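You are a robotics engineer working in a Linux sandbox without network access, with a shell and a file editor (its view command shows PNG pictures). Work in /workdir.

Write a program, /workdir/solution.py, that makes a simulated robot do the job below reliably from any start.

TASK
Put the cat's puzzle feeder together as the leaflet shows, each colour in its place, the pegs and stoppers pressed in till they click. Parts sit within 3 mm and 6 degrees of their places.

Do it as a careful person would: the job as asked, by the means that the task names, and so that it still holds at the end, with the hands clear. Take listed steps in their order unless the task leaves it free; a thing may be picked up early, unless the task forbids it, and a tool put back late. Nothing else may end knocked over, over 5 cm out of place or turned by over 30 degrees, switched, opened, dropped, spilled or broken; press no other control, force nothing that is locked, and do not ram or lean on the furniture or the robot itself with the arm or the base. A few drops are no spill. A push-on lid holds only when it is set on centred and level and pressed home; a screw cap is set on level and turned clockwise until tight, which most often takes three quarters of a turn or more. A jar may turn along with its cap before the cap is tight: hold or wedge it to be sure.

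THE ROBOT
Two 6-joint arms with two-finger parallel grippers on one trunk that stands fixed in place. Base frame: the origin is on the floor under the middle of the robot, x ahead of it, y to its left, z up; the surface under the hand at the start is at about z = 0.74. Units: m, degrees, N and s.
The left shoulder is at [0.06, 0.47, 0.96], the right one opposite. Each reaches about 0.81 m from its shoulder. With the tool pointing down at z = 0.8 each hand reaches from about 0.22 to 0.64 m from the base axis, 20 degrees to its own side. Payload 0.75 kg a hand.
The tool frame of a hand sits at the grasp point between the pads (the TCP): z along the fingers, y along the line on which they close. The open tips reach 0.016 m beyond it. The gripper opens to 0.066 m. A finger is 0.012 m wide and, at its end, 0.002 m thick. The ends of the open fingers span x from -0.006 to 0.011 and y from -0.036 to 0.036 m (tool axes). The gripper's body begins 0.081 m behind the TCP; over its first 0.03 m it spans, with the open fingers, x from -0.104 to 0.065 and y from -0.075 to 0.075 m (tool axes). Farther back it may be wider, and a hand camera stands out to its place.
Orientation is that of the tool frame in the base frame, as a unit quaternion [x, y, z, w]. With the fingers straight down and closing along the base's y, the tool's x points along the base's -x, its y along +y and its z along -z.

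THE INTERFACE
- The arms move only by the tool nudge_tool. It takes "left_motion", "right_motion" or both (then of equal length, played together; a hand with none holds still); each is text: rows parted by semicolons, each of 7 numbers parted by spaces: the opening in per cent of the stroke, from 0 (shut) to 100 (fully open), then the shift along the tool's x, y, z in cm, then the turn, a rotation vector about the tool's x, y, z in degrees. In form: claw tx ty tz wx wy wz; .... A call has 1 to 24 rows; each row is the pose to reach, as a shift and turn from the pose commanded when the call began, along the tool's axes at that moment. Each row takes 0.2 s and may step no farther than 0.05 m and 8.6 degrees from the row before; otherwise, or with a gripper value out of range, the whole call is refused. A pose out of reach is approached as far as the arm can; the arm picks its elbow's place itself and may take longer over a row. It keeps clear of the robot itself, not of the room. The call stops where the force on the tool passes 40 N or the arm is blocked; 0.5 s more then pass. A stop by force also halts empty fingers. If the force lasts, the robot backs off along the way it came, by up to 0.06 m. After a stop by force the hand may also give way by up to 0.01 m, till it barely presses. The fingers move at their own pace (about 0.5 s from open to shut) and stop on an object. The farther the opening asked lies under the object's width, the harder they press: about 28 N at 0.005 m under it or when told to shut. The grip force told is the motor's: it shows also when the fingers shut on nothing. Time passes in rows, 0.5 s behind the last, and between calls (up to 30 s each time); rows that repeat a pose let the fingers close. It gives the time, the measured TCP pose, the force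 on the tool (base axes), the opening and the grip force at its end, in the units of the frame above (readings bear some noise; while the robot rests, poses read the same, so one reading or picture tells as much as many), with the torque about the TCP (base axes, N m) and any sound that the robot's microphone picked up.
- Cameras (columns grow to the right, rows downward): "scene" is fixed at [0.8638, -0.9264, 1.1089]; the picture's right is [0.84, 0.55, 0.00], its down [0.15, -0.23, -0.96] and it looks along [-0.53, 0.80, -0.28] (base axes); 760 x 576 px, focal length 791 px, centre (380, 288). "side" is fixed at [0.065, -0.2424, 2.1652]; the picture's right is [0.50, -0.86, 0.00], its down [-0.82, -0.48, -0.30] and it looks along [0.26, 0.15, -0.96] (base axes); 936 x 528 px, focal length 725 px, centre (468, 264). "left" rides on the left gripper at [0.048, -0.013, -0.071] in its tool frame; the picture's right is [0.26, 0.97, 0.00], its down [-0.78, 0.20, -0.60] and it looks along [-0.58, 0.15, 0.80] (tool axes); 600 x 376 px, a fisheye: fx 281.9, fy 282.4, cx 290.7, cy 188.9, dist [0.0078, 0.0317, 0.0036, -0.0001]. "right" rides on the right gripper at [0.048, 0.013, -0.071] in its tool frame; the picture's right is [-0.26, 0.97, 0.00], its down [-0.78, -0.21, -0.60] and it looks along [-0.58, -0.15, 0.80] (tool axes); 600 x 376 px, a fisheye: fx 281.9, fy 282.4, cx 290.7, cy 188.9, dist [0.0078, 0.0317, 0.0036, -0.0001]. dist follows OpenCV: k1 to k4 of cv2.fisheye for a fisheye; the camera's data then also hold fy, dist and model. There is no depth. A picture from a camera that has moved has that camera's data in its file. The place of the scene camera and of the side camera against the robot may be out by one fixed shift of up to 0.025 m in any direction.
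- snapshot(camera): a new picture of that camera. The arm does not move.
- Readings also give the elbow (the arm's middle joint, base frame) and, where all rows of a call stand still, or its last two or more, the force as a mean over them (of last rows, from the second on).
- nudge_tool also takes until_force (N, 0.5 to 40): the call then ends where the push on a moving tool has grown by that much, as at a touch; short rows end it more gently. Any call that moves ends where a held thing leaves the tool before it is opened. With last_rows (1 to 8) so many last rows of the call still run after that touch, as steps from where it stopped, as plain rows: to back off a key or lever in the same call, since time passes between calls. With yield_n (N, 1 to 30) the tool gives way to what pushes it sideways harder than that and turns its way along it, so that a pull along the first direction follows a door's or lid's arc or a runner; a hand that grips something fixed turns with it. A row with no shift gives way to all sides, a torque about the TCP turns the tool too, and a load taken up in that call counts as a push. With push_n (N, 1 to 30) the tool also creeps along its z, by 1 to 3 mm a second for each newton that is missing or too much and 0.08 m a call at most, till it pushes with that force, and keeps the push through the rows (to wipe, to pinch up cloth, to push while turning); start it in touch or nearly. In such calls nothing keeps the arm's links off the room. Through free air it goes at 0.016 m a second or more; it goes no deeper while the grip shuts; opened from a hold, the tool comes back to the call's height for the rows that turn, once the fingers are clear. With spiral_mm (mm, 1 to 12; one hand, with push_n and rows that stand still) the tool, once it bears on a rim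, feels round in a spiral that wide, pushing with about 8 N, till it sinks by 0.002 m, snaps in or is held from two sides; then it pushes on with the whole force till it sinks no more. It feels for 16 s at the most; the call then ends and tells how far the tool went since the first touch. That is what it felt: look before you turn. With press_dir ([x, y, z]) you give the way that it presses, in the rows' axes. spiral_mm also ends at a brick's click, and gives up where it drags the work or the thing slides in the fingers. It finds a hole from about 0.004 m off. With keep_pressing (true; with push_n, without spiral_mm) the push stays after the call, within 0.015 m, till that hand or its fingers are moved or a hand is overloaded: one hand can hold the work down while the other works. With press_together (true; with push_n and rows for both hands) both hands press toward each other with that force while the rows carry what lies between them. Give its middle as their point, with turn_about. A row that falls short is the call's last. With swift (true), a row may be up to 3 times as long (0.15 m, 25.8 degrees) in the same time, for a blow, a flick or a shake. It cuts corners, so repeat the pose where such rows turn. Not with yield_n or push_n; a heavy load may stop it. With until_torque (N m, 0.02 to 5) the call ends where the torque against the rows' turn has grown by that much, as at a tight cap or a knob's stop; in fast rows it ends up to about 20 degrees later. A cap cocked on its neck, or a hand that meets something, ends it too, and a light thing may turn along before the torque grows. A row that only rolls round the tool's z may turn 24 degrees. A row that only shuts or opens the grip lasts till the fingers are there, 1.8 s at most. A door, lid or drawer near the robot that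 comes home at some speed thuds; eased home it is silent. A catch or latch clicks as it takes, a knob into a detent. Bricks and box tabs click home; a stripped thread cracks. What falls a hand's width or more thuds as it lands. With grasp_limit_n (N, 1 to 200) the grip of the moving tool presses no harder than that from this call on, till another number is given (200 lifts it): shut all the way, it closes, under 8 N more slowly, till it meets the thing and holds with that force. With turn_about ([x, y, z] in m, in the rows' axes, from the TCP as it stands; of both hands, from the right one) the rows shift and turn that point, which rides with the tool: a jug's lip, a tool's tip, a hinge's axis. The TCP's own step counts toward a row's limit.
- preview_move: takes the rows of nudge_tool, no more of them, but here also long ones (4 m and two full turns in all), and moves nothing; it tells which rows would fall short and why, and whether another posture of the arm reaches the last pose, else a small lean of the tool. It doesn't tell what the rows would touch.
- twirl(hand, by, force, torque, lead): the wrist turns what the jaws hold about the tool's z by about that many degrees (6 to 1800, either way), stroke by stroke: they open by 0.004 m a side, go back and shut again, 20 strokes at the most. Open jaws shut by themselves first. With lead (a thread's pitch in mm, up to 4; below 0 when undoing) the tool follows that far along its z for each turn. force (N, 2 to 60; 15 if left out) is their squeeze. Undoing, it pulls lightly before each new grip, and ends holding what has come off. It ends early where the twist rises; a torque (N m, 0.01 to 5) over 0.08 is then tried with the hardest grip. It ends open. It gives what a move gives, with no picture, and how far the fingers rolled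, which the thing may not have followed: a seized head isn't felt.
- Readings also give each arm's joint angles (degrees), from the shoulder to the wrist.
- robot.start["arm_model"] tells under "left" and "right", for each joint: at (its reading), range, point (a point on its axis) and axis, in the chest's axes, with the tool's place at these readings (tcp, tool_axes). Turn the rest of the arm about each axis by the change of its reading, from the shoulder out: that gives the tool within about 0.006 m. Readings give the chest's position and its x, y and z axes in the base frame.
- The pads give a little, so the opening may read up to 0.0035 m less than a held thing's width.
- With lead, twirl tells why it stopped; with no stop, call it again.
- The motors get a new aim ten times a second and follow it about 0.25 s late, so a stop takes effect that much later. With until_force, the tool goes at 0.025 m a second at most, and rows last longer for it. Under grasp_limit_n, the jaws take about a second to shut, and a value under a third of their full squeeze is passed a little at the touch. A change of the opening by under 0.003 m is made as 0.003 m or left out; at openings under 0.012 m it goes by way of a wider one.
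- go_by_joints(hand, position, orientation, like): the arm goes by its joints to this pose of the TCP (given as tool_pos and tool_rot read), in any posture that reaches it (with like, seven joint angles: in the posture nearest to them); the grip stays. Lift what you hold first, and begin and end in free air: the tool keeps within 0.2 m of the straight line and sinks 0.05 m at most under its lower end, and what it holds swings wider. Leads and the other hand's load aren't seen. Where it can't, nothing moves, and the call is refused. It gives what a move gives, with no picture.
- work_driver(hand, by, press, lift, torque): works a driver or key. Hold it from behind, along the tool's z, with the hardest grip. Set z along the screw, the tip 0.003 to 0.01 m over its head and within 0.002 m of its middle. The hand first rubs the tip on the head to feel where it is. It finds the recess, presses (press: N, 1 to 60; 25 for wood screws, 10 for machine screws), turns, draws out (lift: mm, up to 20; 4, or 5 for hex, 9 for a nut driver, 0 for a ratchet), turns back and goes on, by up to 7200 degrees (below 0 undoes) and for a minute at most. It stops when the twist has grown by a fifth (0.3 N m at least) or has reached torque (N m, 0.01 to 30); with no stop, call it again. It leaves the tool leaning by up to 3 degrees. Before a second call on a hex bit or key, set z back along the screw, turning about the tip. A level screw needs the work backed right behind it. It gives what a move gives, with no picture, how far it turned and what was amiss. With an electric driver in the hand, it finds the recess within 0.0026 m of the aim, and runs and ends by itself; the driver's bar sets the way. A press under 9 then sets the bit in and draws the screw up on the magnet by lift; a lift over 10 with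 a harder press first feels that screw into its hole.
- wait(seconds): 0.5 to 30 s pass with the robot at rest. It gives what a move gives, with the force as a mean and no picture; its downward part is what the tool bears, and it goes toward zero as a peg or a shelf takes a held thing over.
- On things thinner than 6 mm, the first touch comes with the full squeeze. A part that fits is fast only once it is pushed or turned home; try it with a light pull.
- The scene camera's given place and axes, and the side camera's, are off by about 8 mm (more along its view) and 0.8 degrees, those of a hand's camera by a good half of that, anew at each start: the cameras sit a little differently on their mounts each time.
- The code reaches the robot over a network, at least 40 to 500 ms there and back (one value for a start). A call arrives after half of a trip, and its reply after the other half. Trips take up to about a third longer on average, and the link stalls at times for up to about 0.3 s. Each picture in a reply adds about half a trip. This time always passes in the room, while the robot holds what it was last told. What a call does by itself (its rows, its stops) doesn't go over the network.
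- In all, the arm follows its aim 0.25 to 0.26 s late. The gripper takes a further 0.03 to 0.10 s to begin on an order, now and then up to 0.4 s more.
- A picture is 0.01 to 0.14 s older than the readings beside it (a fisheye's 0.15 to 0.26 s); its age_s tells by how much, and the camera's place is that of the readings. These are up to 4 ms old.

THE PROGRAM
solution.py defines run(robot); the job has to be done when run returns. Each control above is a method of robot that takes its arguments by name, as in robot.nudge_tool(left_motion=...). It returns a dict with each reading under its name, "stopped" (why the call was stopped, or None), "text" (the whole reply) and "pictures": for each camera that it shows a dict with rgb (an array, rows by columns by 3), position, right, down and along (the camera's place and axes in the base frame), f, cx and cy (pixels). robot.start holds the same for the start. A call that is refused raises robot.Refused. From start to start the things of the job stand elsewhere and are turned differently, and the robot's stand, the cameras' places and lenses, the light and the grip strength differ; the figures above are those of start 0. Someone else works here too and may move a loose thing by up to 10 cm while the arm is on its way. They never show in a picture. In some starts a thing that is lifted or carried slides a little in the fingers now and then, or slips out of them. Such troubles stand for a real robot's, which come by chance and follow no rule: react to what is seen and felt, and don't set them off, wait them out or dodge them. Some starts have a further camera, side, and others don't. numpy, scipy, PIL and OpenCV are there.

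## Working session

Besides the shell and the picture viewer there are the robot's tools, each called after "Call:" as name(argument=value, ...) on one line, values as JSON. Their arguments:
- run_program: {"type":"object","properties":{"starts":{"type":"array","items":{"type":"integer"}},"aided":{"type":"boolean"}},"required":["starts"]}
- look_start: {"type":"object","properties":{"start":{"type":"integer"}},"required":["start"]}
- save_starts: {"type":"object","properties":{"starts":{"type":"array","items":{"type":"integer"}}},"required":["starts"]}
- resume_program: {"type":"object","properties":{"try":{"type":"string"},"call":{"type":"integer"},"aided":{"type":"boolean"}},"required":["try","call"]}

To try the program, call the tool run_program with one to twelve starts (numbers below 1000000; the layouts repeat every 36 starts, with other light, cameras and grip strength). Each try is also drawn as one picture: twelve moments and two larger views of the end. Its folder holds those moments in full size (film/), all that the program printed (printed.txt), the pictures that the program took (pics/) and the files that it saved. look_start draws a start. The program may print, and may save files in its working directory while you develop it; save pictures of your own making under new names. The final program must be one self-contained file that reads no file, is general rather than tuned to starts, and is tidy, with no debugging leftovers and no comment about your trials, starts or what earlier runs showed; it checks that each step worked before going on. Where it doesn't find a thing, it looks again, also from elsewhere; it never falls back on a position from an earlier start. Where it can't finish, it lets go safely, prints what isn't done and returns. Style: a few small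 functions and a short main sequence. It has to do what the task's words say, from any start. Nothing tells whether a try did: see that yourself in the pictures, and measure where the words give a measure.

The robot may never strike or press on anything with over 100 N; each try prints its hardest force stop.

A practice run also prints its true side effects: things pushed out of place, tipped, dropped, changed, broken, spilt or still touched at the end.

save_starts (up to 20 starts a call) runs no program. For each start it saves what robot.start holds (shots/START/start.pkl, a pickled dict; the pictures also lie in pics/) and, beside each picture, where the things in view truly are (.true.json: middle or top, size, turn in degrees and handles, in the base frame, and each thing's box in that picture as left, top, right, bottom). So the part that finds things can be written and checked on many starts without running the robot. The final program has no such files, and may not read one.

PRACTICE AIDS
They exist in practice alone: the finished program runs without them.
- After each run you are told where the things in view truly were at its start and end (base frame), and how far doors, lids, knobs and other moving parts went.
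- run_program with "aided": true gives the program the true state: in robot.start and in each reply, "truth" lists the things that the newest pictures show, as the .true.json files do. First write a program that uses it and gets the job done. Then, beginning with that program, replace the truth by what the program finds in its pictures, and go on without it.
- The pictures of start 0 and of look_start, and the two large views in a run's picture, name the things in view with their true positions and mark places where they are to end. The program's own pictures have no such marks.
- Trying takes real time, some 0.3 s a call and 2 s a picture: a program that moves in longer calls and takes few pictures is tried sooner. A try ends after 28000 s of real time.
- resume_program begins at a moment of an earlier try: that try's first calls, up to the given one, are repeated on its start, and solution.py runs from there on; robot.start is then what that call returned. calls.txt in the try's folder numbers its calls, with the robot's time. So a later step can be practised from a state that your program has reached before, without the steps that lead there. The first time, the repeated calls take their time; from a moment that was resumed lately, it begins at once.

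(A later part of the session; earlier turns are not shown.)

```bash
cd /workdir; ls; ls src dev runs; wc -l src/*
```

```text
dev
mont.py
pics
runs
shots
solution.py
src
start0
dev:
D.pkl
D2.pkl
__pycache__
ba.py
cal.pkl
core.py
det.sh
fake.py
kin.py
mk.sh
probe6.py
probe7.py
probe8.py
s1.py
s2.py
s3.py
s4.py
s5.py
s6.py
s7.py
s8.py
s9.py
sheet.py
spy.py
t1.py
t2.py
t3.py
t4.py
t5.py
t6.py
t7.py
t8.py
t9.py
tools.py
u1.py
u2.py
u3.py
u4.py
u5.py
u6.py
u7.py
u8.py
u9.py
v1.py
v2.py
v3.py
vis.py

runs:
003_start0
004_start0
004_start16
004_start24
004_start3
005_start17
005_start24
005_start25
005_start3
005_start33
005_start8
006_start36
006_start37
006_start39
006_start41
006_start51
006_start52
006_start56
006_start58
006_start60
006_start64
006_start66
006_start71
007_start100
007_start72
007_start73
007_start75
007_start80
007_start96
008_start72
008_start80

src:
p1_geometry.py
p2_models.py
p3_vision.py
p4_arm.py
p5_plan.py
p6_cell.py
p7_route.py
  173 src/p1_geometry.py
  104 src/p2_models.py
  184 src/p3_vision.py
  150 src/p4_arm.py
  148 src/p5_plan.py
  221 src/p6_cell.py
   85 src/p7_route.py
 1065 total
```

```bash
cd /workdir; cat src/p1_geometry.py src/p2_models.py
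```

```text
"""Puts the cat's puzzle feeder together.

The hand cameras match outlines of the base, the mat and the parts against each picture. That gives
the places of the parts and keeps a calibration of both arms up to date. A planner picks grasps that
clear the scene, with a put-down or a hand-over where one grasp can't do. Poses are 4 x 4 matrices in
the mat's frame (z = 0 on its top) unless a name says otherwise.
"""
from dataclasses import dataclass, field, replace
from itertools import product

import cv2
import numpy as np
from scipy.spatial import ConvexHull
from scipy.spatial.transform import Rotation

cv2.setNumThreads(1)
RNG = np.random.default_rng(0)
DEG = np.pi / 180
X, Y, Z = np.eye(3)


class Trouble(Exception):
    """A step did not work out."""


# ---------------------------------------------------------------- geometry

def pose(turn=np.eye(3), place=(0, 0, 0)):
    turn, place = np.asarray(turn), np.asarray(place)
    out = np.zeros(np.broadcast_shapes(turn.shape[:-2], place.shape[:-1]) + (4, 4))
    out[..., :3, :3], out[..., :3, 3], out[..., 3, 3] = turn, place, 1
    return out


def shift(place):
    return pose(place=place)


def spin(axis, angle):
    """The turn about the x, y or z axis (0, 1, 2)."""
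    out, i, j = shift(np.zeros(np.shape(angle) + (3,))), (axis + 1) % 3, (axis + 2) % 3
    out[..., i, i] = out[..., j, j] = np.cos(angle)
    out[..., j, i], out[..., i, j] = np.sin(angle), -np.sin(angle)
    return out


def flat_pose(x, y, yaw, z=0.0):
    return shift(np.stack(np.broadcast_arrays(x, y, z), -1)) @ spin(2, yaw)


def planar(T):
    return T[0, 3], T[1, 3], np.arctan2(T[1, 0], T[0, 0])


def inv(T):
    back = np.swapaxes(T[..., :3, :3], -1, -2)
    return pose(back, -(back @ T[..., :3, 3:])[..., 0])


def twist(x):
    x = np.array(x, float)
    return pose(Rotation.from_rotvec(x[..., 3:]).as_matrix(), x[..., :3])


def untwist(T):
    return np.concatenate([T[..., :3, 3], Rotation.from_matrix(T[..., :3, :3]).as_rotvec()], -1)


def carry(T, points):
    return points @ np.swapaxes(T[..., :3, :3], -1, -2) + T[..., None, :3, 3]


def norm(v):
    return np.linalg.norm(v, axis=-1)


def unit(v):
    return v / np.maximum(norm(v), 1e-12)[..., None]


def grid(*axes):
    return np.stack(np.meshgrid(*axes, indexing="ij"), -1).reshape(-1, len(axes))


def ring(x, y, z, radius, n=32):
    angle = np.arange(n) * 2 * np.pi / n
    return np.c_[x + radius * np.cos(angle), y + radius * np.sin(angle), np.full(n, z)]


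def rect(x, y, z, width, depth):
    return np.array([[x + i * width / 2, y + j * depth / 2, z] for i, j in ((-1, -1), (1, -1), (1, 1), (-1, 1))])


def block(x, y, width, depth, low, high):
    return np.vstack([rect(x, y, low, width, depth), rect(x, y, high, width, depth)])


def lathe(*profile):
    return np.vstack([ring(0, 0, z, radius * 1.003) for radius, z in profile])


def faces(points):
    return np.unique(ConvexHull(points).equations.round(6), axis=0)


def outside(planes, points):
    """How far each point lies outside each convex body: (bodies, points)."""
    return (planes[..., :3] @ points.T + planes[..., 3:]).max(-2)


def hidden(eye, points, planes, grow=0.0):
    """Which points lie behind any of the convex bodies, seen from the eye."""
    near = planes[..., :3] @ eye[:, None] + planes[..., 3:] - grow
    far = planes[..., :3] @ points.T + planes[..., 3:] - grow
    cross = near / (near - far + 1e-12)
    enter, leave = np.where(near >= far, cross, 0).max(-2), np.where(near < far, cross, 1).min(-2)
    return (np.maximum(enter, 0) < np.minimum(leave, 1)).any(0)


def creases(points):
    """The edges of a convex body: both ends and the normals of both faces."""
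    hull = ConvexHull(points)
    normal = hull.equations[:, :3]
    return [(points[corner[k - 1]], points[corner[k - 2]], normal[i], normal[j])
            for i, corner in enumerate(hull.simplices) for k, j in enumerate(hull.neighbors[i])
            if i < j and normal[i] @ normal[j] < 0.99999]


class Shape:
    """A body made of convex pieces, with sampled edges. Marks are loops drawn on faces that look up."""
    SIDES = np.vstack([ring(0, 0, 0, 1, 12), Z, -Z])

    def __init__(self, *pieces, marks=(), edged=True, step=0.0015):
        self.corners = np.vstack(pieces)
        self.middle = (self.corners.min(0) + self.corners.max(0)) / 2
        self.radius = norm(self.corners - self.middle).max()
        self.hulls = np.array([np.c_[self.SIDES, -(piece @ self.SIDES.T).max(0)] for piece in pieces])
        self.pieces = [faces(piece)[None] for piece in pieces if edged]
        edges = [edge for piece in pieces if edged for edge in creases(piece)]
        edges += [(a, b, Z, Z) for loop in marks for a, b in zip(loop, np.roll(loop, -1, 0))]
        a, b, left, right = map(np.array, zip(*edges))
        count = np.ceil(norm(b - a) / step).astype(int)
        i = np.repeat(np.arange(len(a)), count)
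        along = (np.concatenate([np.arange(n) for n in count]) + 0.5) / count[i]
        points = a[i] + along[:, None] * (b - a)[i]
        mark = (left == right).all(1)[i]
        keep = np.ones(len(i), bool)
        for piece, sign in product(self.pieces, (1, -1)):
            keep &= mark | (outside(piece, points + sign * 1e-4 * unit(left - right)[i])[0] > -1e-6)
        i = i[keep]
        self.points, self.along, self.left, self.right = points[keep], unit(b - a)[i], left[i], right[i]
        self.length = (norm(b - a) / count)[i]
        self.mark, picks = mark[keep], [0]
        for _ in range(39):
            picks.append(norm(self.points[:, None] - self.points[picks]).min(1).argmax())
        self.samples = self.points[picks]
        self.sharp = self.mark | ((self.left * self.right).sum(1) < 0.6)

    def outline(self, eye, gap):
        """Edge points seen from the eye, about gap radians apart: places, directions and how plain they should be."""
        sight = eye - self.points
        left, right = (sight * self.left).sum(1) > 0, (sight * self.right).sum(1) > 0
        i = np.flatnonzero((left != right) | (left & self.sharp))
        run = np.cumsum(self.length[i] * norm(np.cross(sight[i], self.along[i])) / norm(sight[i]) ** 2)
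        i = i[np.diff(run // gap, prepend=-1) > 0]
        for piece in self.pieces:
            i = i[~hidden(eye, self.points[i], piece, -2e-4)]
        return self.points[i], self.along[i], np.where((left != right) | self.mark, 1, 0.3)[i]

    def bounds(self, T):
        return self.hulls @ inv(T)


# ---------------------------------------------------------------- the kit

TABLE, DECK, MAT_HEIGHT = -0.012, 0.022, 0.752
POST_HOLES = [(-0.135, 0.06), (-0.015, 0.06)]
TALL_HOLES = [(0.045, 0.07), (0.133, 0.07), (0.089, 0.024)]
SHORT_HOLES = [(0.089, 0.07), (0.045, 0.024), (0.133, 0.024)]
FENCE_SLOTS = [(0.056, -0.052), (0.094, -0.052), (0.132, -0.052)]
RECESSES = [(-0.125, -0.054), (-0.064, -0.054), (-0.003, -0.054)]
PEG_RACK = [(u, v) for u in (0.245, 0.3, 0.355) for v in (0.032, 0.088)]
STOPPER_RACK = [(-0.218, 0.022), (-0.218, 0.078)]
STANDS = [(0.3, 0.06, 0.17, 0.1, 0.014), (0.29, -0.085, 0.13, 0.084, 0.012), (-0.335, 0.025, 0.1, 0.036, 0.016),
          (-0.218, 0.05, 0.028, 0.096, 0.015)]

BASE = Shape(block(0, 0, 0.32, 0.2, 0, DECK), edged=False, marks=[
    rect(0, 0, DECK, 0.32, 0.2), *[rect(*at, DECK, 0.0144, 0.0223) for at in POST_HOLES],
    *[ring(*at, DECK, 0.0051, 16) for at in TALL_HOLES + SHORT_HOLES],
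    *[rect(*at, DECK, 0.0067, 0.0707) for at in FENCE_SLOTS], *[ring(*at, DECK, 0.0227) for at in RECESSES]])
MAT = Shape(
    block(0, -0.0158, 0.84, 0.31, TABLE, 0), *[block(*stand[:4], 0, stand[4]) for stand in STANDS],
    *[block(u, v, 0.009, 0.009, 0, 0.008) for u in (-0.34, -0.28) for v in (0.087, 0.115)], edged=False, step=0.003,
    marks=[rect(0, -0.0158, 0, 0.8376, 0.3075), *[rect(u, v, h, w, d) for u, v, w, d, h in STANDS],
           *[ring(*at, 0.014, 0.0055, 16) for at in PEG_RACK]])
SHEET = np.array([[-0.21, 0, 0], [0.21, 0, 0], [0.21, 0.1485, 0.2572], [-0.21, 0.1485, 0.2572]]) + (TABLE + 0.005) * Z
LEAFLET = Shape(block(0, 0.1485, 0.42, 0.297, -0.15, 0), edged=False, step=0.006, marks=[rect(0, 0.1485, 0, 0.42, 0.297)])
LEAN = shift((TABLE + 0.005) * Z) @ spin(0, 60 * DEG)


def peg(height):
    head = [(0.009 * np.cos(a), height - 0.009 + 0.009 * np.sin(a)) for a in np.radians([0, 22, 45, 67, 85])]
    return Shape(lathe((0.009, 0), *head), lathe((0.0049, 0.001), (0.0049, -0.011), (0.003, -0.013)))


def fence():
    y = np.array([-0.035, -0.031, -0.0215, -0.0135, -0.004, 0.004, 0.0135, 0.0215, 0.031, 0.035])
    top = 0.0368 + 0.0036 * np.cos(y * 2 * np.pi / 0.035)
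    return Shape(*[np.array([(x, y[k], z) for x in (-0.003, 0.003) for k in piece for z in (0, top[k])])
                   for piece in ((0, 1, 2), (2, 3), (3, 4, 5, 6), (6, 7), (7, 8, 9))])


POST = Shape(block(0, 0, 0.0138, 0.0218, 0, 0.0615), *[block(0, y, 0.0138, 0.0073, 0.0615, 0.085) for y in (-0.00725, 0.00725)])
DRUM = Shape(lathe((0.0162, -0.05), (0.019, -0.0472), (0.019, 0.0472), (0.0162, 0.05)), lathe((0.002, -0.069), (0.002, 0.069)))
STOPPER = Shape(block(0, 0, 0.0136, 0.0214, 0, 0.012), block(0, 0, 0.0128, 0.0063, -0.014, 0.001))
TALL, SHORT, FENCE = peg(0.052), peg(0.03), fence()
WELL = Shape(lathe((0.022, 0), (0.022, 0.03)), marks=[ring(0, 0, 0.03, 0.0192)])
COVER = Shape(lathe((0.024, 0.007), (0.024, 0.0105)), lathe((0.0077, 0.01), (0.0077, 0.026), (0.005, 0.029)),
              lathe((0.018, 0), (0.018, 0.008)))


# ---------------------------------------------------------------- the arms

TIP = np.array([0.0035, 0, 0.0155])
STROKE = 0.066
LIMITS = np.radians([[-170, -98, 16, -168, 12, -168], [170, 66, 170, 168, 119, 168]])
MOUNTS = {1: pose(Rotation.from_quat([0.24892, 0.19166, -0.57908, -0.75231]).as_matrix(), [0.048, -0.013, -0.071]),
          -1: pose(Rotation.from_quat([0.19166, 0.24892, -0.75231, -0.57908]).as_matrix(), [0.048, 0.013, -0.071])}
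UPPER_ARM, FOREARM, HAND = np.array([0.06, 0, 0.3]), 0.3, 0.1997
FINGER = [np.array([(-0.0013, 0, 0.0155), (0.0084, 0, 0.0155), (-0.0013, 0.0023, 0.0155), (0.0084, 0.0023, 0.0155),
                    (-0.027, 0.007, -0.056), (-0.027, 0.02, -0.056), (0.0195, 0.0055, -0.04), (0.0205, 0.0285, -0.044),
                    (0, 0.03, -0.06)]),
          np.vstack([ring(0.0205, -0.054, y, 0.0095, 12)[:, [0, 2, 1]] for y in (0.006, 0.029)]),
          block(-0.0025, 0.018, 0.049, 0.024, -0.085, -0.06)]
FINGER_FACETS = [np.linspace(corners, np.roll(corners, -1, 0), 12, axis=1).reshape(-1, 3)
                 for piece in FINGER for corners in piece[ConvexHull(piece).simplices]]
FINGER_EDGES = [((-0.0013, 0, 0.0155), (0.0084, 0, 0.0155), 4), ((-0.0013, 0, 0.0155), (-0.025, 0.0065, -0.05), 30),
                ((0.0084, 0.0023, 0.0155), (0.0165, 0.02, -0.025), 22)]


class OpenFingers:
    """The edges of the open fingers that the hand's own camera sees."""

    @staticmethod
    def outline(*_):
        points = np.vstack([np.linspace(a, b, n + 2)[1:-1] for a, b, n in FINGER_EDGES]) + 0.03295 * Y
        along = np.vstack([np.tile(unit(np.subtract(b, a)), (n, 1)) for a, b, n in FINGER_EDGES])
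        points, along = (np.vstack([a, a * [1, -1, 1]]) for a in (points, along))
        return points, along, np.ones(len(points))


def links(side, q):
    """The elbow's and the tool's pose in the robot's frame; side is 1 for the left arm, -1 for the right."""
    q = np.moveaxis(q, -1, 0)
    elbow = shift([0.06, 0.47 * side, 0.96]) @ spin(2, -side * q[0]) @ spin(1, q[1]) @ shift(UPPER_ARM) @ spin(1, q[2])
    wrist = elbow @ shift(FOREARM * Z) @ spin(2, -side * q[3]) @ spin(1, q[4]) @ spin(2, -side * q[5])
    return elbow, wrist @ shift(HAND * Z)


def solve_arm(side, tool):
    """The joint angles for tool poses in the robot's frame; out of reach the elbow comes out straight."""
    wrist = tool[..., :3, 3] - HAND * tool[..., :3, 2] - [0.06, 0.47 * side, 0.96]
    upper, kink = norm(UPPER_ARM), np.arctan2(UPPER_ARM[0], UPPER_ARM[2])
    bend = np.arccos(np.clip((norm(wrist) ** 2 - upper ** 2 - FOREARM ** 2) / (2 * upper * FOREARM), -1, 1))
    waist = np.arctan2(wrist[..., 1], wrist[..., 0])
    shoulder = (np.arctan2(norm(wrist[..., :2]), wrist[..., 2]) - kink
                - np.arctan2(FOREARM * np.sin(bend), upper + FOREARM * np.cos(bend)))
    rest = spin(1, -shoulder - bend - kink) @ spin(2, -waist) @ tool
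    return np.stack([-side * waist, shoulder, bend + kink, -side * np.arctan2(rest[..., 1, 2], rest[..., 0, 2]),
                     np.arccos(np.clip(rest[..., 2, 2], -1, 1)), -side * np.arctan2(rest[..., 2, 1], -rest[..., 2, 0])], -1)


def aim(place, heading, lean=0, roll=0):
    """A tool pose that points down and leans toward the heading (degrees), where its camera looks unless rolled."""
    return shift(place) @ spin(2, heading * DEG) @ spin(1, np.pi - lean * DEG) @ spin(2, roll * DEG)
```

```bash
cd /workdir; cat src/p3_vision.py
```

```text
# ---------------------------------------------------------------- pictures

class View:
    """One picture of a hand camera, with the arm's readings and the camera's pose."""

    def __init__(self, picture, arm, fingers=True):
        self.rgb, self.arm, self.maps = picture["rgb"], arm, {}
        self.focal, self.centre = np.array([picture["f"], picture["fy"]]), np.array([picture["cx"], picture["cy"]])
        self.lens = np.r_[picture["dist"][::-1], 1]
        axes = Rotation.from_matrix(np.c_[picture["right"], picture["down"], picture["along"]]).as_matrix()
        self.q = solve_arm(arm.side, pose(axes, picture["position"]) @ inv(MOUNTS[arm.side]))
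        self.pose = arm.tool(self.q) @ arm.mount
        self.tones = (cv2.GaussianBlur(np.sqrt(self.rgb + np.float32(8)), (0, 0), 0.7) * 320).astype(np.int16)
        self.clear = cv2.circle(np.zeros(self.rgb.shape[:2], np.uint8), self.centre.astype(int), 307, 1, -1)
        for side, corners in product((1, -1) if fingers else (), FINGER_FACETS):
            self.blot(self.clear, carry(inv(arm.mount), (corners + arm.width / 2 * Y) * [1, side, 1]))
        self.clear = cv2.erode(self.clear, np.ones((7, 7)), borderValue=0)

    def project(self, points):
        """Pixels of points given in the camera's frame."""
        off = np.sqrt(points[..., 0] ** 2 + points[..., 1] ** 2) + 1e-9
        angle = np.minimum(np.arctan2(off, points[..., 2]), 2)
        return points[..., :2] * (angle * np.polyval(self.lens, angle * angle) / off)[..., None] * self.focal + self.centre

    def blot(self, mask, rim):
        cv2.fillPoly(mask, [self.project(rim).round().astype(np.int32)], 0)

    def sees(self, points, blockers=None):
        """Which points (camera's frame) are in the picture and behind neither the fingers nor the blockers."""
        free = self.sample(self.clear, self.project(points)[None])[0] > 0 if len(points) else np.zeros(0, bool)
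        if blockers is not None and len(blockers):
            free[free] = ~hidden(np.zeros(3), points[free], blockers, 0.0007)
        return free

    def outline(self, shape, T, gap, blockers=None):
        """The part of the shape's outline that shows when the shape stands at T in the camera's frame."""
        outline = shape.outline(inv(T)[:3, 3], gap)
        seen = self.sees(carry(T, outline[0]), blockers)
        return [a[seen] for a in outline]

    @staticmethod
    def sample(image, pixels):
        pixels = pixels.astype(np.float32)
        return cv2.remap(image, pixels[..., 0], pixels[..., 1], cv2.INTER_LINEAR).astype(np.float32)

    def likeness(self, paint):
        """How much each pixel looks like a paint, 0 to 255: hue, range of saturation, range of brightness."""
        if paint not in self.maps:
            hue, dull, vivid, dark, bright = paint
            r, g, b = cv2.split(cv2.GaussianBlur(self.rgb * self.arm.gains.astype(np.float32), (0, 0), 0.8))
            tint = (r - g + 0.577j * (r + g - 2 * b)) / (r + g + b + 30) * np.complex64(np.exp(-1j * hue * DEG))
            stray = abs(tint.imag) / (0.03 + 0.13 * abs(tint.real))
            margins = (np.minimum(tint.real - dull, vivid - tint.real) / (0.02 + 0.15 * dull), (1 - stray) * 3,
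                       np.minimum(r + g + b - 3 * dark, 3 * bright - r - g - b) / 30)
            self.maps[paint] = (255 * np.prod([0.5 + 0.5 * np.tanh(m) for m in margins], 0)).astype(np.uint8)
        return self.maps[paint]

    def edge_map(self, blur):
        """Blurred edge strength as a vector at twice the edge's angle, so that crossing edges count against."""
        if blur not in self.maps:
            du, dv = (cv2.Sobel(self.tones, cv2.CV_32F, *order) / 64 for order in ((1, 0), (0, 1)))
            uu, uv, vv = (cv2.transform(a, np.ones((1, 3))) for a in (du * du, du * dv, dv * dv))
            strength = np.dstack([vv - uu, -2 * uv]) / (np.sqrt(uu + vv)[..., None] + 15) ** 2
            self.maps[blur] = (cv2.GaussianBlur(strength * self.clear[..., None], (0, 0), blur) * (1 + blur) * 500).astype(np.int16)
        return self.maps[blur]

    def match(self, outline, poses, blur):
        """How well the outline lies on edges at each pose (camera's frame), summed over its points."""
        points, along, plain = outline
        if not len(points):
            return np.zeros(len(poses))
        if len(poses) > 2000:
            return np.concatenate([self.match(outline, some, blur) for some in np.array_split(poses, len(poses) // 1000)])
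        pixels = self.project(carry(poses, points))
        u, v = np.moveaxis(self.project(carry(poses, points + 1e-4 * along)) - pixels, -1, 0)
        edge = self.sample(self.edge_map(blur), pixels)
        return ((edge[..., 0] * (u * u - v * v) + edge[..., 1] * 2 * u * v) / (u * u + v * v + 1e-12)) @ plain / 1000

    def nearest_edges(self, pixels, across, reach):
        """The offset to the best edge across each pixel, and a weight for it."""
        steps = np.arange(-reach - 1, reach + 1.01, 0.5)
        line = pixels[:, None] + steps[:, None] * across[:, None]
        tones = sum(self.sample(self.tones, line + k * across[:, None, ::-1] * [1, -1]) for k in (-1.2, 0, 1.2)) / 48
        slope = norm(tones[:, 2:] - tones[:, :-2])
        before, here, after = slope[:, :-2], slope[:, 1:-1], slope[:, 2:]
        weight = ((here >= after) & (here > before)) * (here / (here + 12)) ** 2
        best = np.arange(len(pixels)), np.argmax(weight * np.exp(-(steps[2:-2] / reach) ** 2), 1)
        fine = 0.25 * (after - before)[best] / np.maximum((2 * here - before - after)[best], 1e-6)
        return steps[2:-2][best[1]] + np.clip(fine, -0.5, 0.5), weight[best]


@dataclass
class Fit:
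    x: np.ndarray
    spread: np.ndarray
    hits: np.ndarray
    counts: np.ndarray

    @property
    def share(self):
        return self.hits.sum() / (self.counts.sum() + 5)


def climb(frames, targets, spread, blurs, tries=400):
    """A random search for the offsets, on less and less blurred edges."""
    best, root = np.zeros((1, len(spread))), np.linalg.cholesky(spread)
    for k, blur in enumerate(blurs):
        x = best[RNG.integers(len(best), size=tries)] + 0.65 ** k * RNG.normal(size=(tries, len(root))) @ root.T
        x[:len(best)] = best
        poses = frames(x)
        score = sum(view.match(view.outline(shape, poses[0, i], 0.03, blockers), poses[:, i], blur)
                    for i, (view, shape, blockers) in enumerate(targets))
        best = x[np.argsort(-score)[:6]]
    return best[0]


def fit(frames, targets, spread, blurs=(), reaches=(5, 3, 2, 2), gap=0.012):
    """Finds the offsets x that lay outlines on picture edges, given their prior covariance.

    targets lists (view, shape, blockers); frames maps rows of x to each target's pose in its camera's frame.
    """
    x, prior = climb(frames, targets, spread, blurs), np.linalg.inv(spread)
    for reach in reaches:
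        poses = frames(x + 1e-6 * np.eye(len(x) + 1, len(x), -1))
        rows = [np.zeros((0, len(x) + 4))]
        for i, (view, shape, blockers) in enumerate(targets):
            points, along, plain = view.outline(shape, poses[0, i], gap, blockers)
            if len(points):
                pixels = view.project(carry(poses[:, i], points))
                across = unit(view.project(carry(poses[0, i], points + 1e-4 * along)) - pixels[0])[:, ::-1] * [1, -1]
                slopes = ((pixels[1:] - pixels[0]) * across).sum(-1).T / 1e-6
                rows.append(np.c_[(slopes, *view.nearest_edges(pixels[0], across, reach), plain, np.full(len(points), i))])
        rows, step = np.vstack(rows), 0 * x
        slopes, (offset, weight, plain, which) = rows[:, :-4], rows[:, -4:].T
        for _ in range(4):
            weighted = slopes.T * 2 * weight * plain / (1 + ((offset - slopes @ step) * 4 / reach) ** 2)
            information = weighted @ slopes + prior
            step = np.linalg.solve(information, weighted @ offset - prior @ x)
        x = x + step
    hit = (abs(offset - slopes @ step) < 1) & (weight > 0.12)
    return Fit(x, np.linalg.inv(information), *(np.bincount(which.astype(int), w, len(targets)) for w in (hit * plain, plain)))


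def fit_pose(shape, T, views, sigma, about=None, blockers=lambda view: None, **options):
    """Refines the pose of a shape in several views; sigma is the prior spread of a twist in the frame about."""
    about, cameras = T if about is None else about, np.array([inv(view.pose) for view in views])
    found = fit(lambda x: cameras @ (about @ twist(x) @ inv(about) @ T)[:, None],
                [(view, shape, blockers(view)) for view in views], np.diag(np.square(sigma)), **options)
    return about @ twist(found.x) @ inv(about) @ T, found


def painted(paint, points, views, masks):
    """How well the points (rows, columns, 3) show the paint, as a mean over the views that see them."""
    total, weight = 0, 4
    for view, mask in zip(views, masks):
        local = carry(inv(view.pose).astype(np.float32), points.astype(np.float32))
        pixels = view.project(local)
        seen = view.sample(mask, pixels) / (norm(local) ** 2 + 0.02)
        total, weight = total + seen * view.sample(view.likeness(paint), pixels) / 255, weight + seen
    return total / weight


def sweep(shape, poses, views, sigma, blurs, keep=6):
    """Tries a shape that shows from above at many poses, and refines the best few that differ."""
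    score, found = 0, []
    for camera, view in ((inv(view.pose), view) for view in views):
        score += view.match(shape.outline(inv(camera @ poses[len(poses) // 2])[:3, 3], 0.06), camera @ poses, blurs[0])
    poses = poses[np.argsort(-score)[:2000]]
    while len(found) < keep and len(poses):
        found.append(fit_pose(shape, poses[0], views, sigma, blurs=blurs, reaches=(6, 4, 3, 2)))
        poses = poses[norm(carry(poses, shape.corners) - carry(poses[0], shape.corners)).max(1) > 0.03]
    return max(found, key=lambda one: one[1].hits.sum() * one[1].share)


def find_mount(pictures, arm):
    """Where the camera sits on the hand, from the open fingers in its pictures."""
    views = [View(picture, arm, False) for picture in pictures]
    for view in views:
        view.pose = np.eye(4)
    T, found = fit_pose(OpenFingers, inv(MOUNTS[arm.side]), views, np.array([4, 4, 5, 4, 4, 4]) * 1e-3,
                        blurs=(4, 4, 2.5, 2.5, 1.5, 1), reaches=(6, 4, 3, 2))
    return inv(T), found.share
```

```bash
cd /workdir; cat src/p4_arm.py
```

```text
# ---------------------------------------------------------------- calibration and motion

class Rig:
    """A Kalman filter over each arm's joint and shoulder offsets against the mat, and the base's x, y and yaw on it."""
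    ARM, BOARD = {1: slice(0, 9), -1: slice(9, 18)}, slice(18, 21)

    def __init__(self):
        self.robot = inv(flat_pose(0.45, 0, -np.pi / 2, MAT_HEIGHT))
        self.state = np.zeros(21)
        self.spread = np.diag(np.square([0.08, 0.02, 0.02, 0.08, 0.08, 0.08, 0.03, 0.03, 0.008] * 2 + [0.004, 0.004, 0.02]))

    @property
    def base(self):
        return flat_pose(*self.state[self.BOARD])

    def tool(self, side, q, x=0):
        """The tool's true pose at these joint readings."""
        offsets = (self.state + x)[..., self.ARM[side]]
        return self.robot @ shift(offsets[..., 6:]) @ links(side, q + offsets[..., :6])[1]

    def joints(self, side, tool):
        """The joint readings at which the tool truly stands at this pose."""
        offsets = self.state[self.ARM[side]]
        return solve_arm(side, shift(-offsets[6:]) @ inv(self.robot) @ tool) - offsets[:6]

    def frames(self, view, x):
        camera = inv(self.tool(view.arm.side, view.q, x) @ view.arm.mount)
        return np.stack([camera, camera @ flat_pose(*(self.state + x)[:, self.BOARD].T)], 1)

    def loosen(self, which, sigma):
        self.spread[which, which] += np.diag(np.square(sigma))

    def adopt(self, view):
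        """Takes in the pose that was found for this view."""
        x, noise = np.zeros(21), np.diag(np.repeat([0.003, 0.01], 3) ** 2)
        for _ in range(5):
            miss = untwist(self.frames(view, x + 1e-6 * np.eye(22, 21, -1))[:, 0] @ view.pose)
            slopes = (miss[1:] - miss[0]).T / 1e-6
            gain = self.spread @ slopes.T @ np.linalg.inv(slopes @ self.spread @ slopes.T + noise)
            x = gain @ (slopes @ x - miss[0])
        self.state, self.spread = self.state + x, self.spread - gain @ slopes @ self.spread

    def register(self, view, blockers):
        """Fits the mat and the base in the view and sets its pose. Returns which of them are not where expected."""
        self.loosen(self.ARM[view.arm.side], [5e-4] * 3 + [1e-3] * 3 + [1e-4] * 3)
        view.pose = self.tool(view.arm.side, view.q) @ view.arm.mount
        targets = [(view, MAT, np.vstack([blockers, BASE.bounds(self.base)]) @ view.pose), (view, BASE, blockers @ view.pose)]
        found = fit(lambda x: self.frames(view, x), targets, self.spread, gap=0.016)
        for doubt in (0, 1, 4):
            if (found.hits < 0.75 * found.counts - 5).any():
                spread = 4 * self.spread + doubt * np.diag(np.square([0.005] * 20 + [0.01]))
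                again = fit(lambda x: self.frames(view, x), targets, spread, (7, 5, 3.5, 2.5, 1.5), gap=0.016)
                found = again if again.share > found.share + 15 / (found.counts.sum() + 5) else found
        view.fit = found
        lost = [shape for shape, hits, count in zip((MAT, BASE), found.hits, found.counts) if hits < 0.45 * count - 12]
        if not lost:
            self.state, self.spread = self.state + found.x, (found.spread + found.spread.T) / 2
            view.pose = self.tool(view.arm.side, view.q) @ view.arm.mount
        return lost


class Arm:
    """One arm. Its joints stick and sag, so each order leads its aim by the lag that is to be expected."""
    STIFFNESS = np.array([43, 265, 227, 10, 37, 10.4])

    def __init__(self, robot, rig, side):
        self.robot, self.rig, self.side, self.name = robot, rig, side, "left" if side > 0 else "right"
        self.mount, self.gains, self.opening, self.held, self.grip = MOUNTS[side], np.ones(3), STROKE, None, None
        self.order, self.bias = None, np.zeros((2, 6))
        self.read(robot.start)

    def read(self, reply):
        turn = Rotation.from_quat(reply[self.name + "_tool_rot"]).as_matrix()
        self.q = solve_arm(self.side, pose(turn, reply[self.name + "_tool_pos"]))
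        self.width, self.text = reply[self.name + "_grip_width"], reply["text"]

    def tool(self, q=None):
        return self.rig.tool(self.side, self.q if q is None else q)

    def joints(self, tool):
        return self.rig.joints(self.side, tool)

    def lags(self, q):
        """How far the joints stay off their orders after falling and after rising to q."""
        reach = 0.306 * np.sin(q[1] + 0.2) + 0.3 * np.sin(q[1] + q[2])
        return self.bias + np.radians([[0.28, 3.8 * reach, 0.9, 0.12, 0.12, 0.38], [-0.28, 0.9 * reach, 0.15, -0.12, -0.12, -0.38]])

    def anchor(self):
        """Gives the arm a known order for where it stands, since rows count from the last order."""
        self.order = self.q - self.lags(self.q).mean(0)
        T = links(self.side, self.order)[1]
        self.read(self.robot.go_by_joints(hand=self.name, position=T[:3, 3].tolist(),
                                          orientation=Rotation.from_matrix(T[:3, :3]).as_quat().tolist()))

    def send(self, orders, opening=None):
        """Plays joint orders as rows, adding rows where a step is too long."""
        self.opening, path = self.opening if opening is None else opening, [self.order]
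        for order in orders:
            poses = links(self.side, np.linspace(path[-1], order, 9))[1]
            steps = untwist(inv(poses[:-1]) @ poses[1:]) * 8
            rows = 1 + int(max(norm(steps[:, :3]).max() / 0.042, norm(steps[:, 3:]).max() / (7.6 * DEG)))
            path += list(np.linspace(path[-1], order, rows + 1)[1:])
        for part in np.array_split(np.array(path[1:]), 1 + (len(path) - 2) // 20):
            rows = untwist(inv(links(self.side, self.order)[1]) @ links(self.side, part)[1]) * np.repeat([100, 1 / DEG], 3)
            text = ";".join(" ".join(f"{v:.4f}" for v in (np.clip(100 * self.opening / STROKE, 0, 100), *row)) for row in rows)
            self.order, reply = part[-1], self.robot.nudge_tool(**{self.name + "_motion": text})
            self.read(reply)
            if reply["stopped"]:
                self.anchor()
                raise Trouble(reply["stopped"])

    def follow(self, path, opening=None, pushes=None):
        """Moves through joint readings; pushes are the further orders that make it press. Learns the lags in free air."""
        orders, lag, here = [], self.q - self.order, self.q
        for q, push in zip(path, np.zeros((len(path), 6)) if pushes is None else pushes):
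            way, here = q + push - here, q + push
            lag = np.where(abs(way) < 0.05 * DEG, lag, np.where(way > 0, *self.lags(q)[::-1]))
            orders.append(here - lag)
        self.send(orders + orders[-1:], opening)
        if pushes is None:
            self.bias += 0.3 * np.clip(self.q - here, -0.5 * DEG, 0.5 * DEG) * [way < -0.05 * DEG, way > 0.05 * DEG]

    def glide(self, tool, rows=1, opening=None, force=None, at=np.zeros(3)):
        """Moves the tool in a straight line. With a force it ends up pressing so, at that point of the tool."""
        share, start = np.linspace(0, 1, rows + 1)[1:, None], self.tool()
        step = untwist(inv(start @ shift(at)) @ tool @ shift(at))
        path = self.joints(start @ shift(at) @ twist(share * step) @ shift(-at))
        if abs(path - self.q).max() > 70 * DEG:
            raise Trouble("the arm can't go straight there")
        self.follow(path, opening, None if force is None else share * self.yields(path[-1], force, at))

    def yields(self, q, force, at):
        """How far the joints give under a force at a point of the tool."""
        points = carry(self.tool(q + 1e-6 * np.eye(7, 6, -1)), at[None])[:, 0]
        return (points[1:] - points[0]) / 1e-6 @ force / self.STIFFNESS

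    def miss(self, tool, at):
        return (carry(self.tool(), at[None]) - carry(tool, at[None]))[0]

    def settle(self, tool, at, tolerance, tries=4):
        """Brings a point of the tool to where it lies in that pose, sideways within the tolerance."""
        for _ in range(tries):
            self.glide(tool, 1 + int(norm(self.miss(tool, at)) / 0.02), at=at)
            if norm(self.miss(tool, at) * [1, 1, 0.4]) < tolerance:
                break

    def squeeze(self, opening):
        self.send([self.order] * 4, opening)
```

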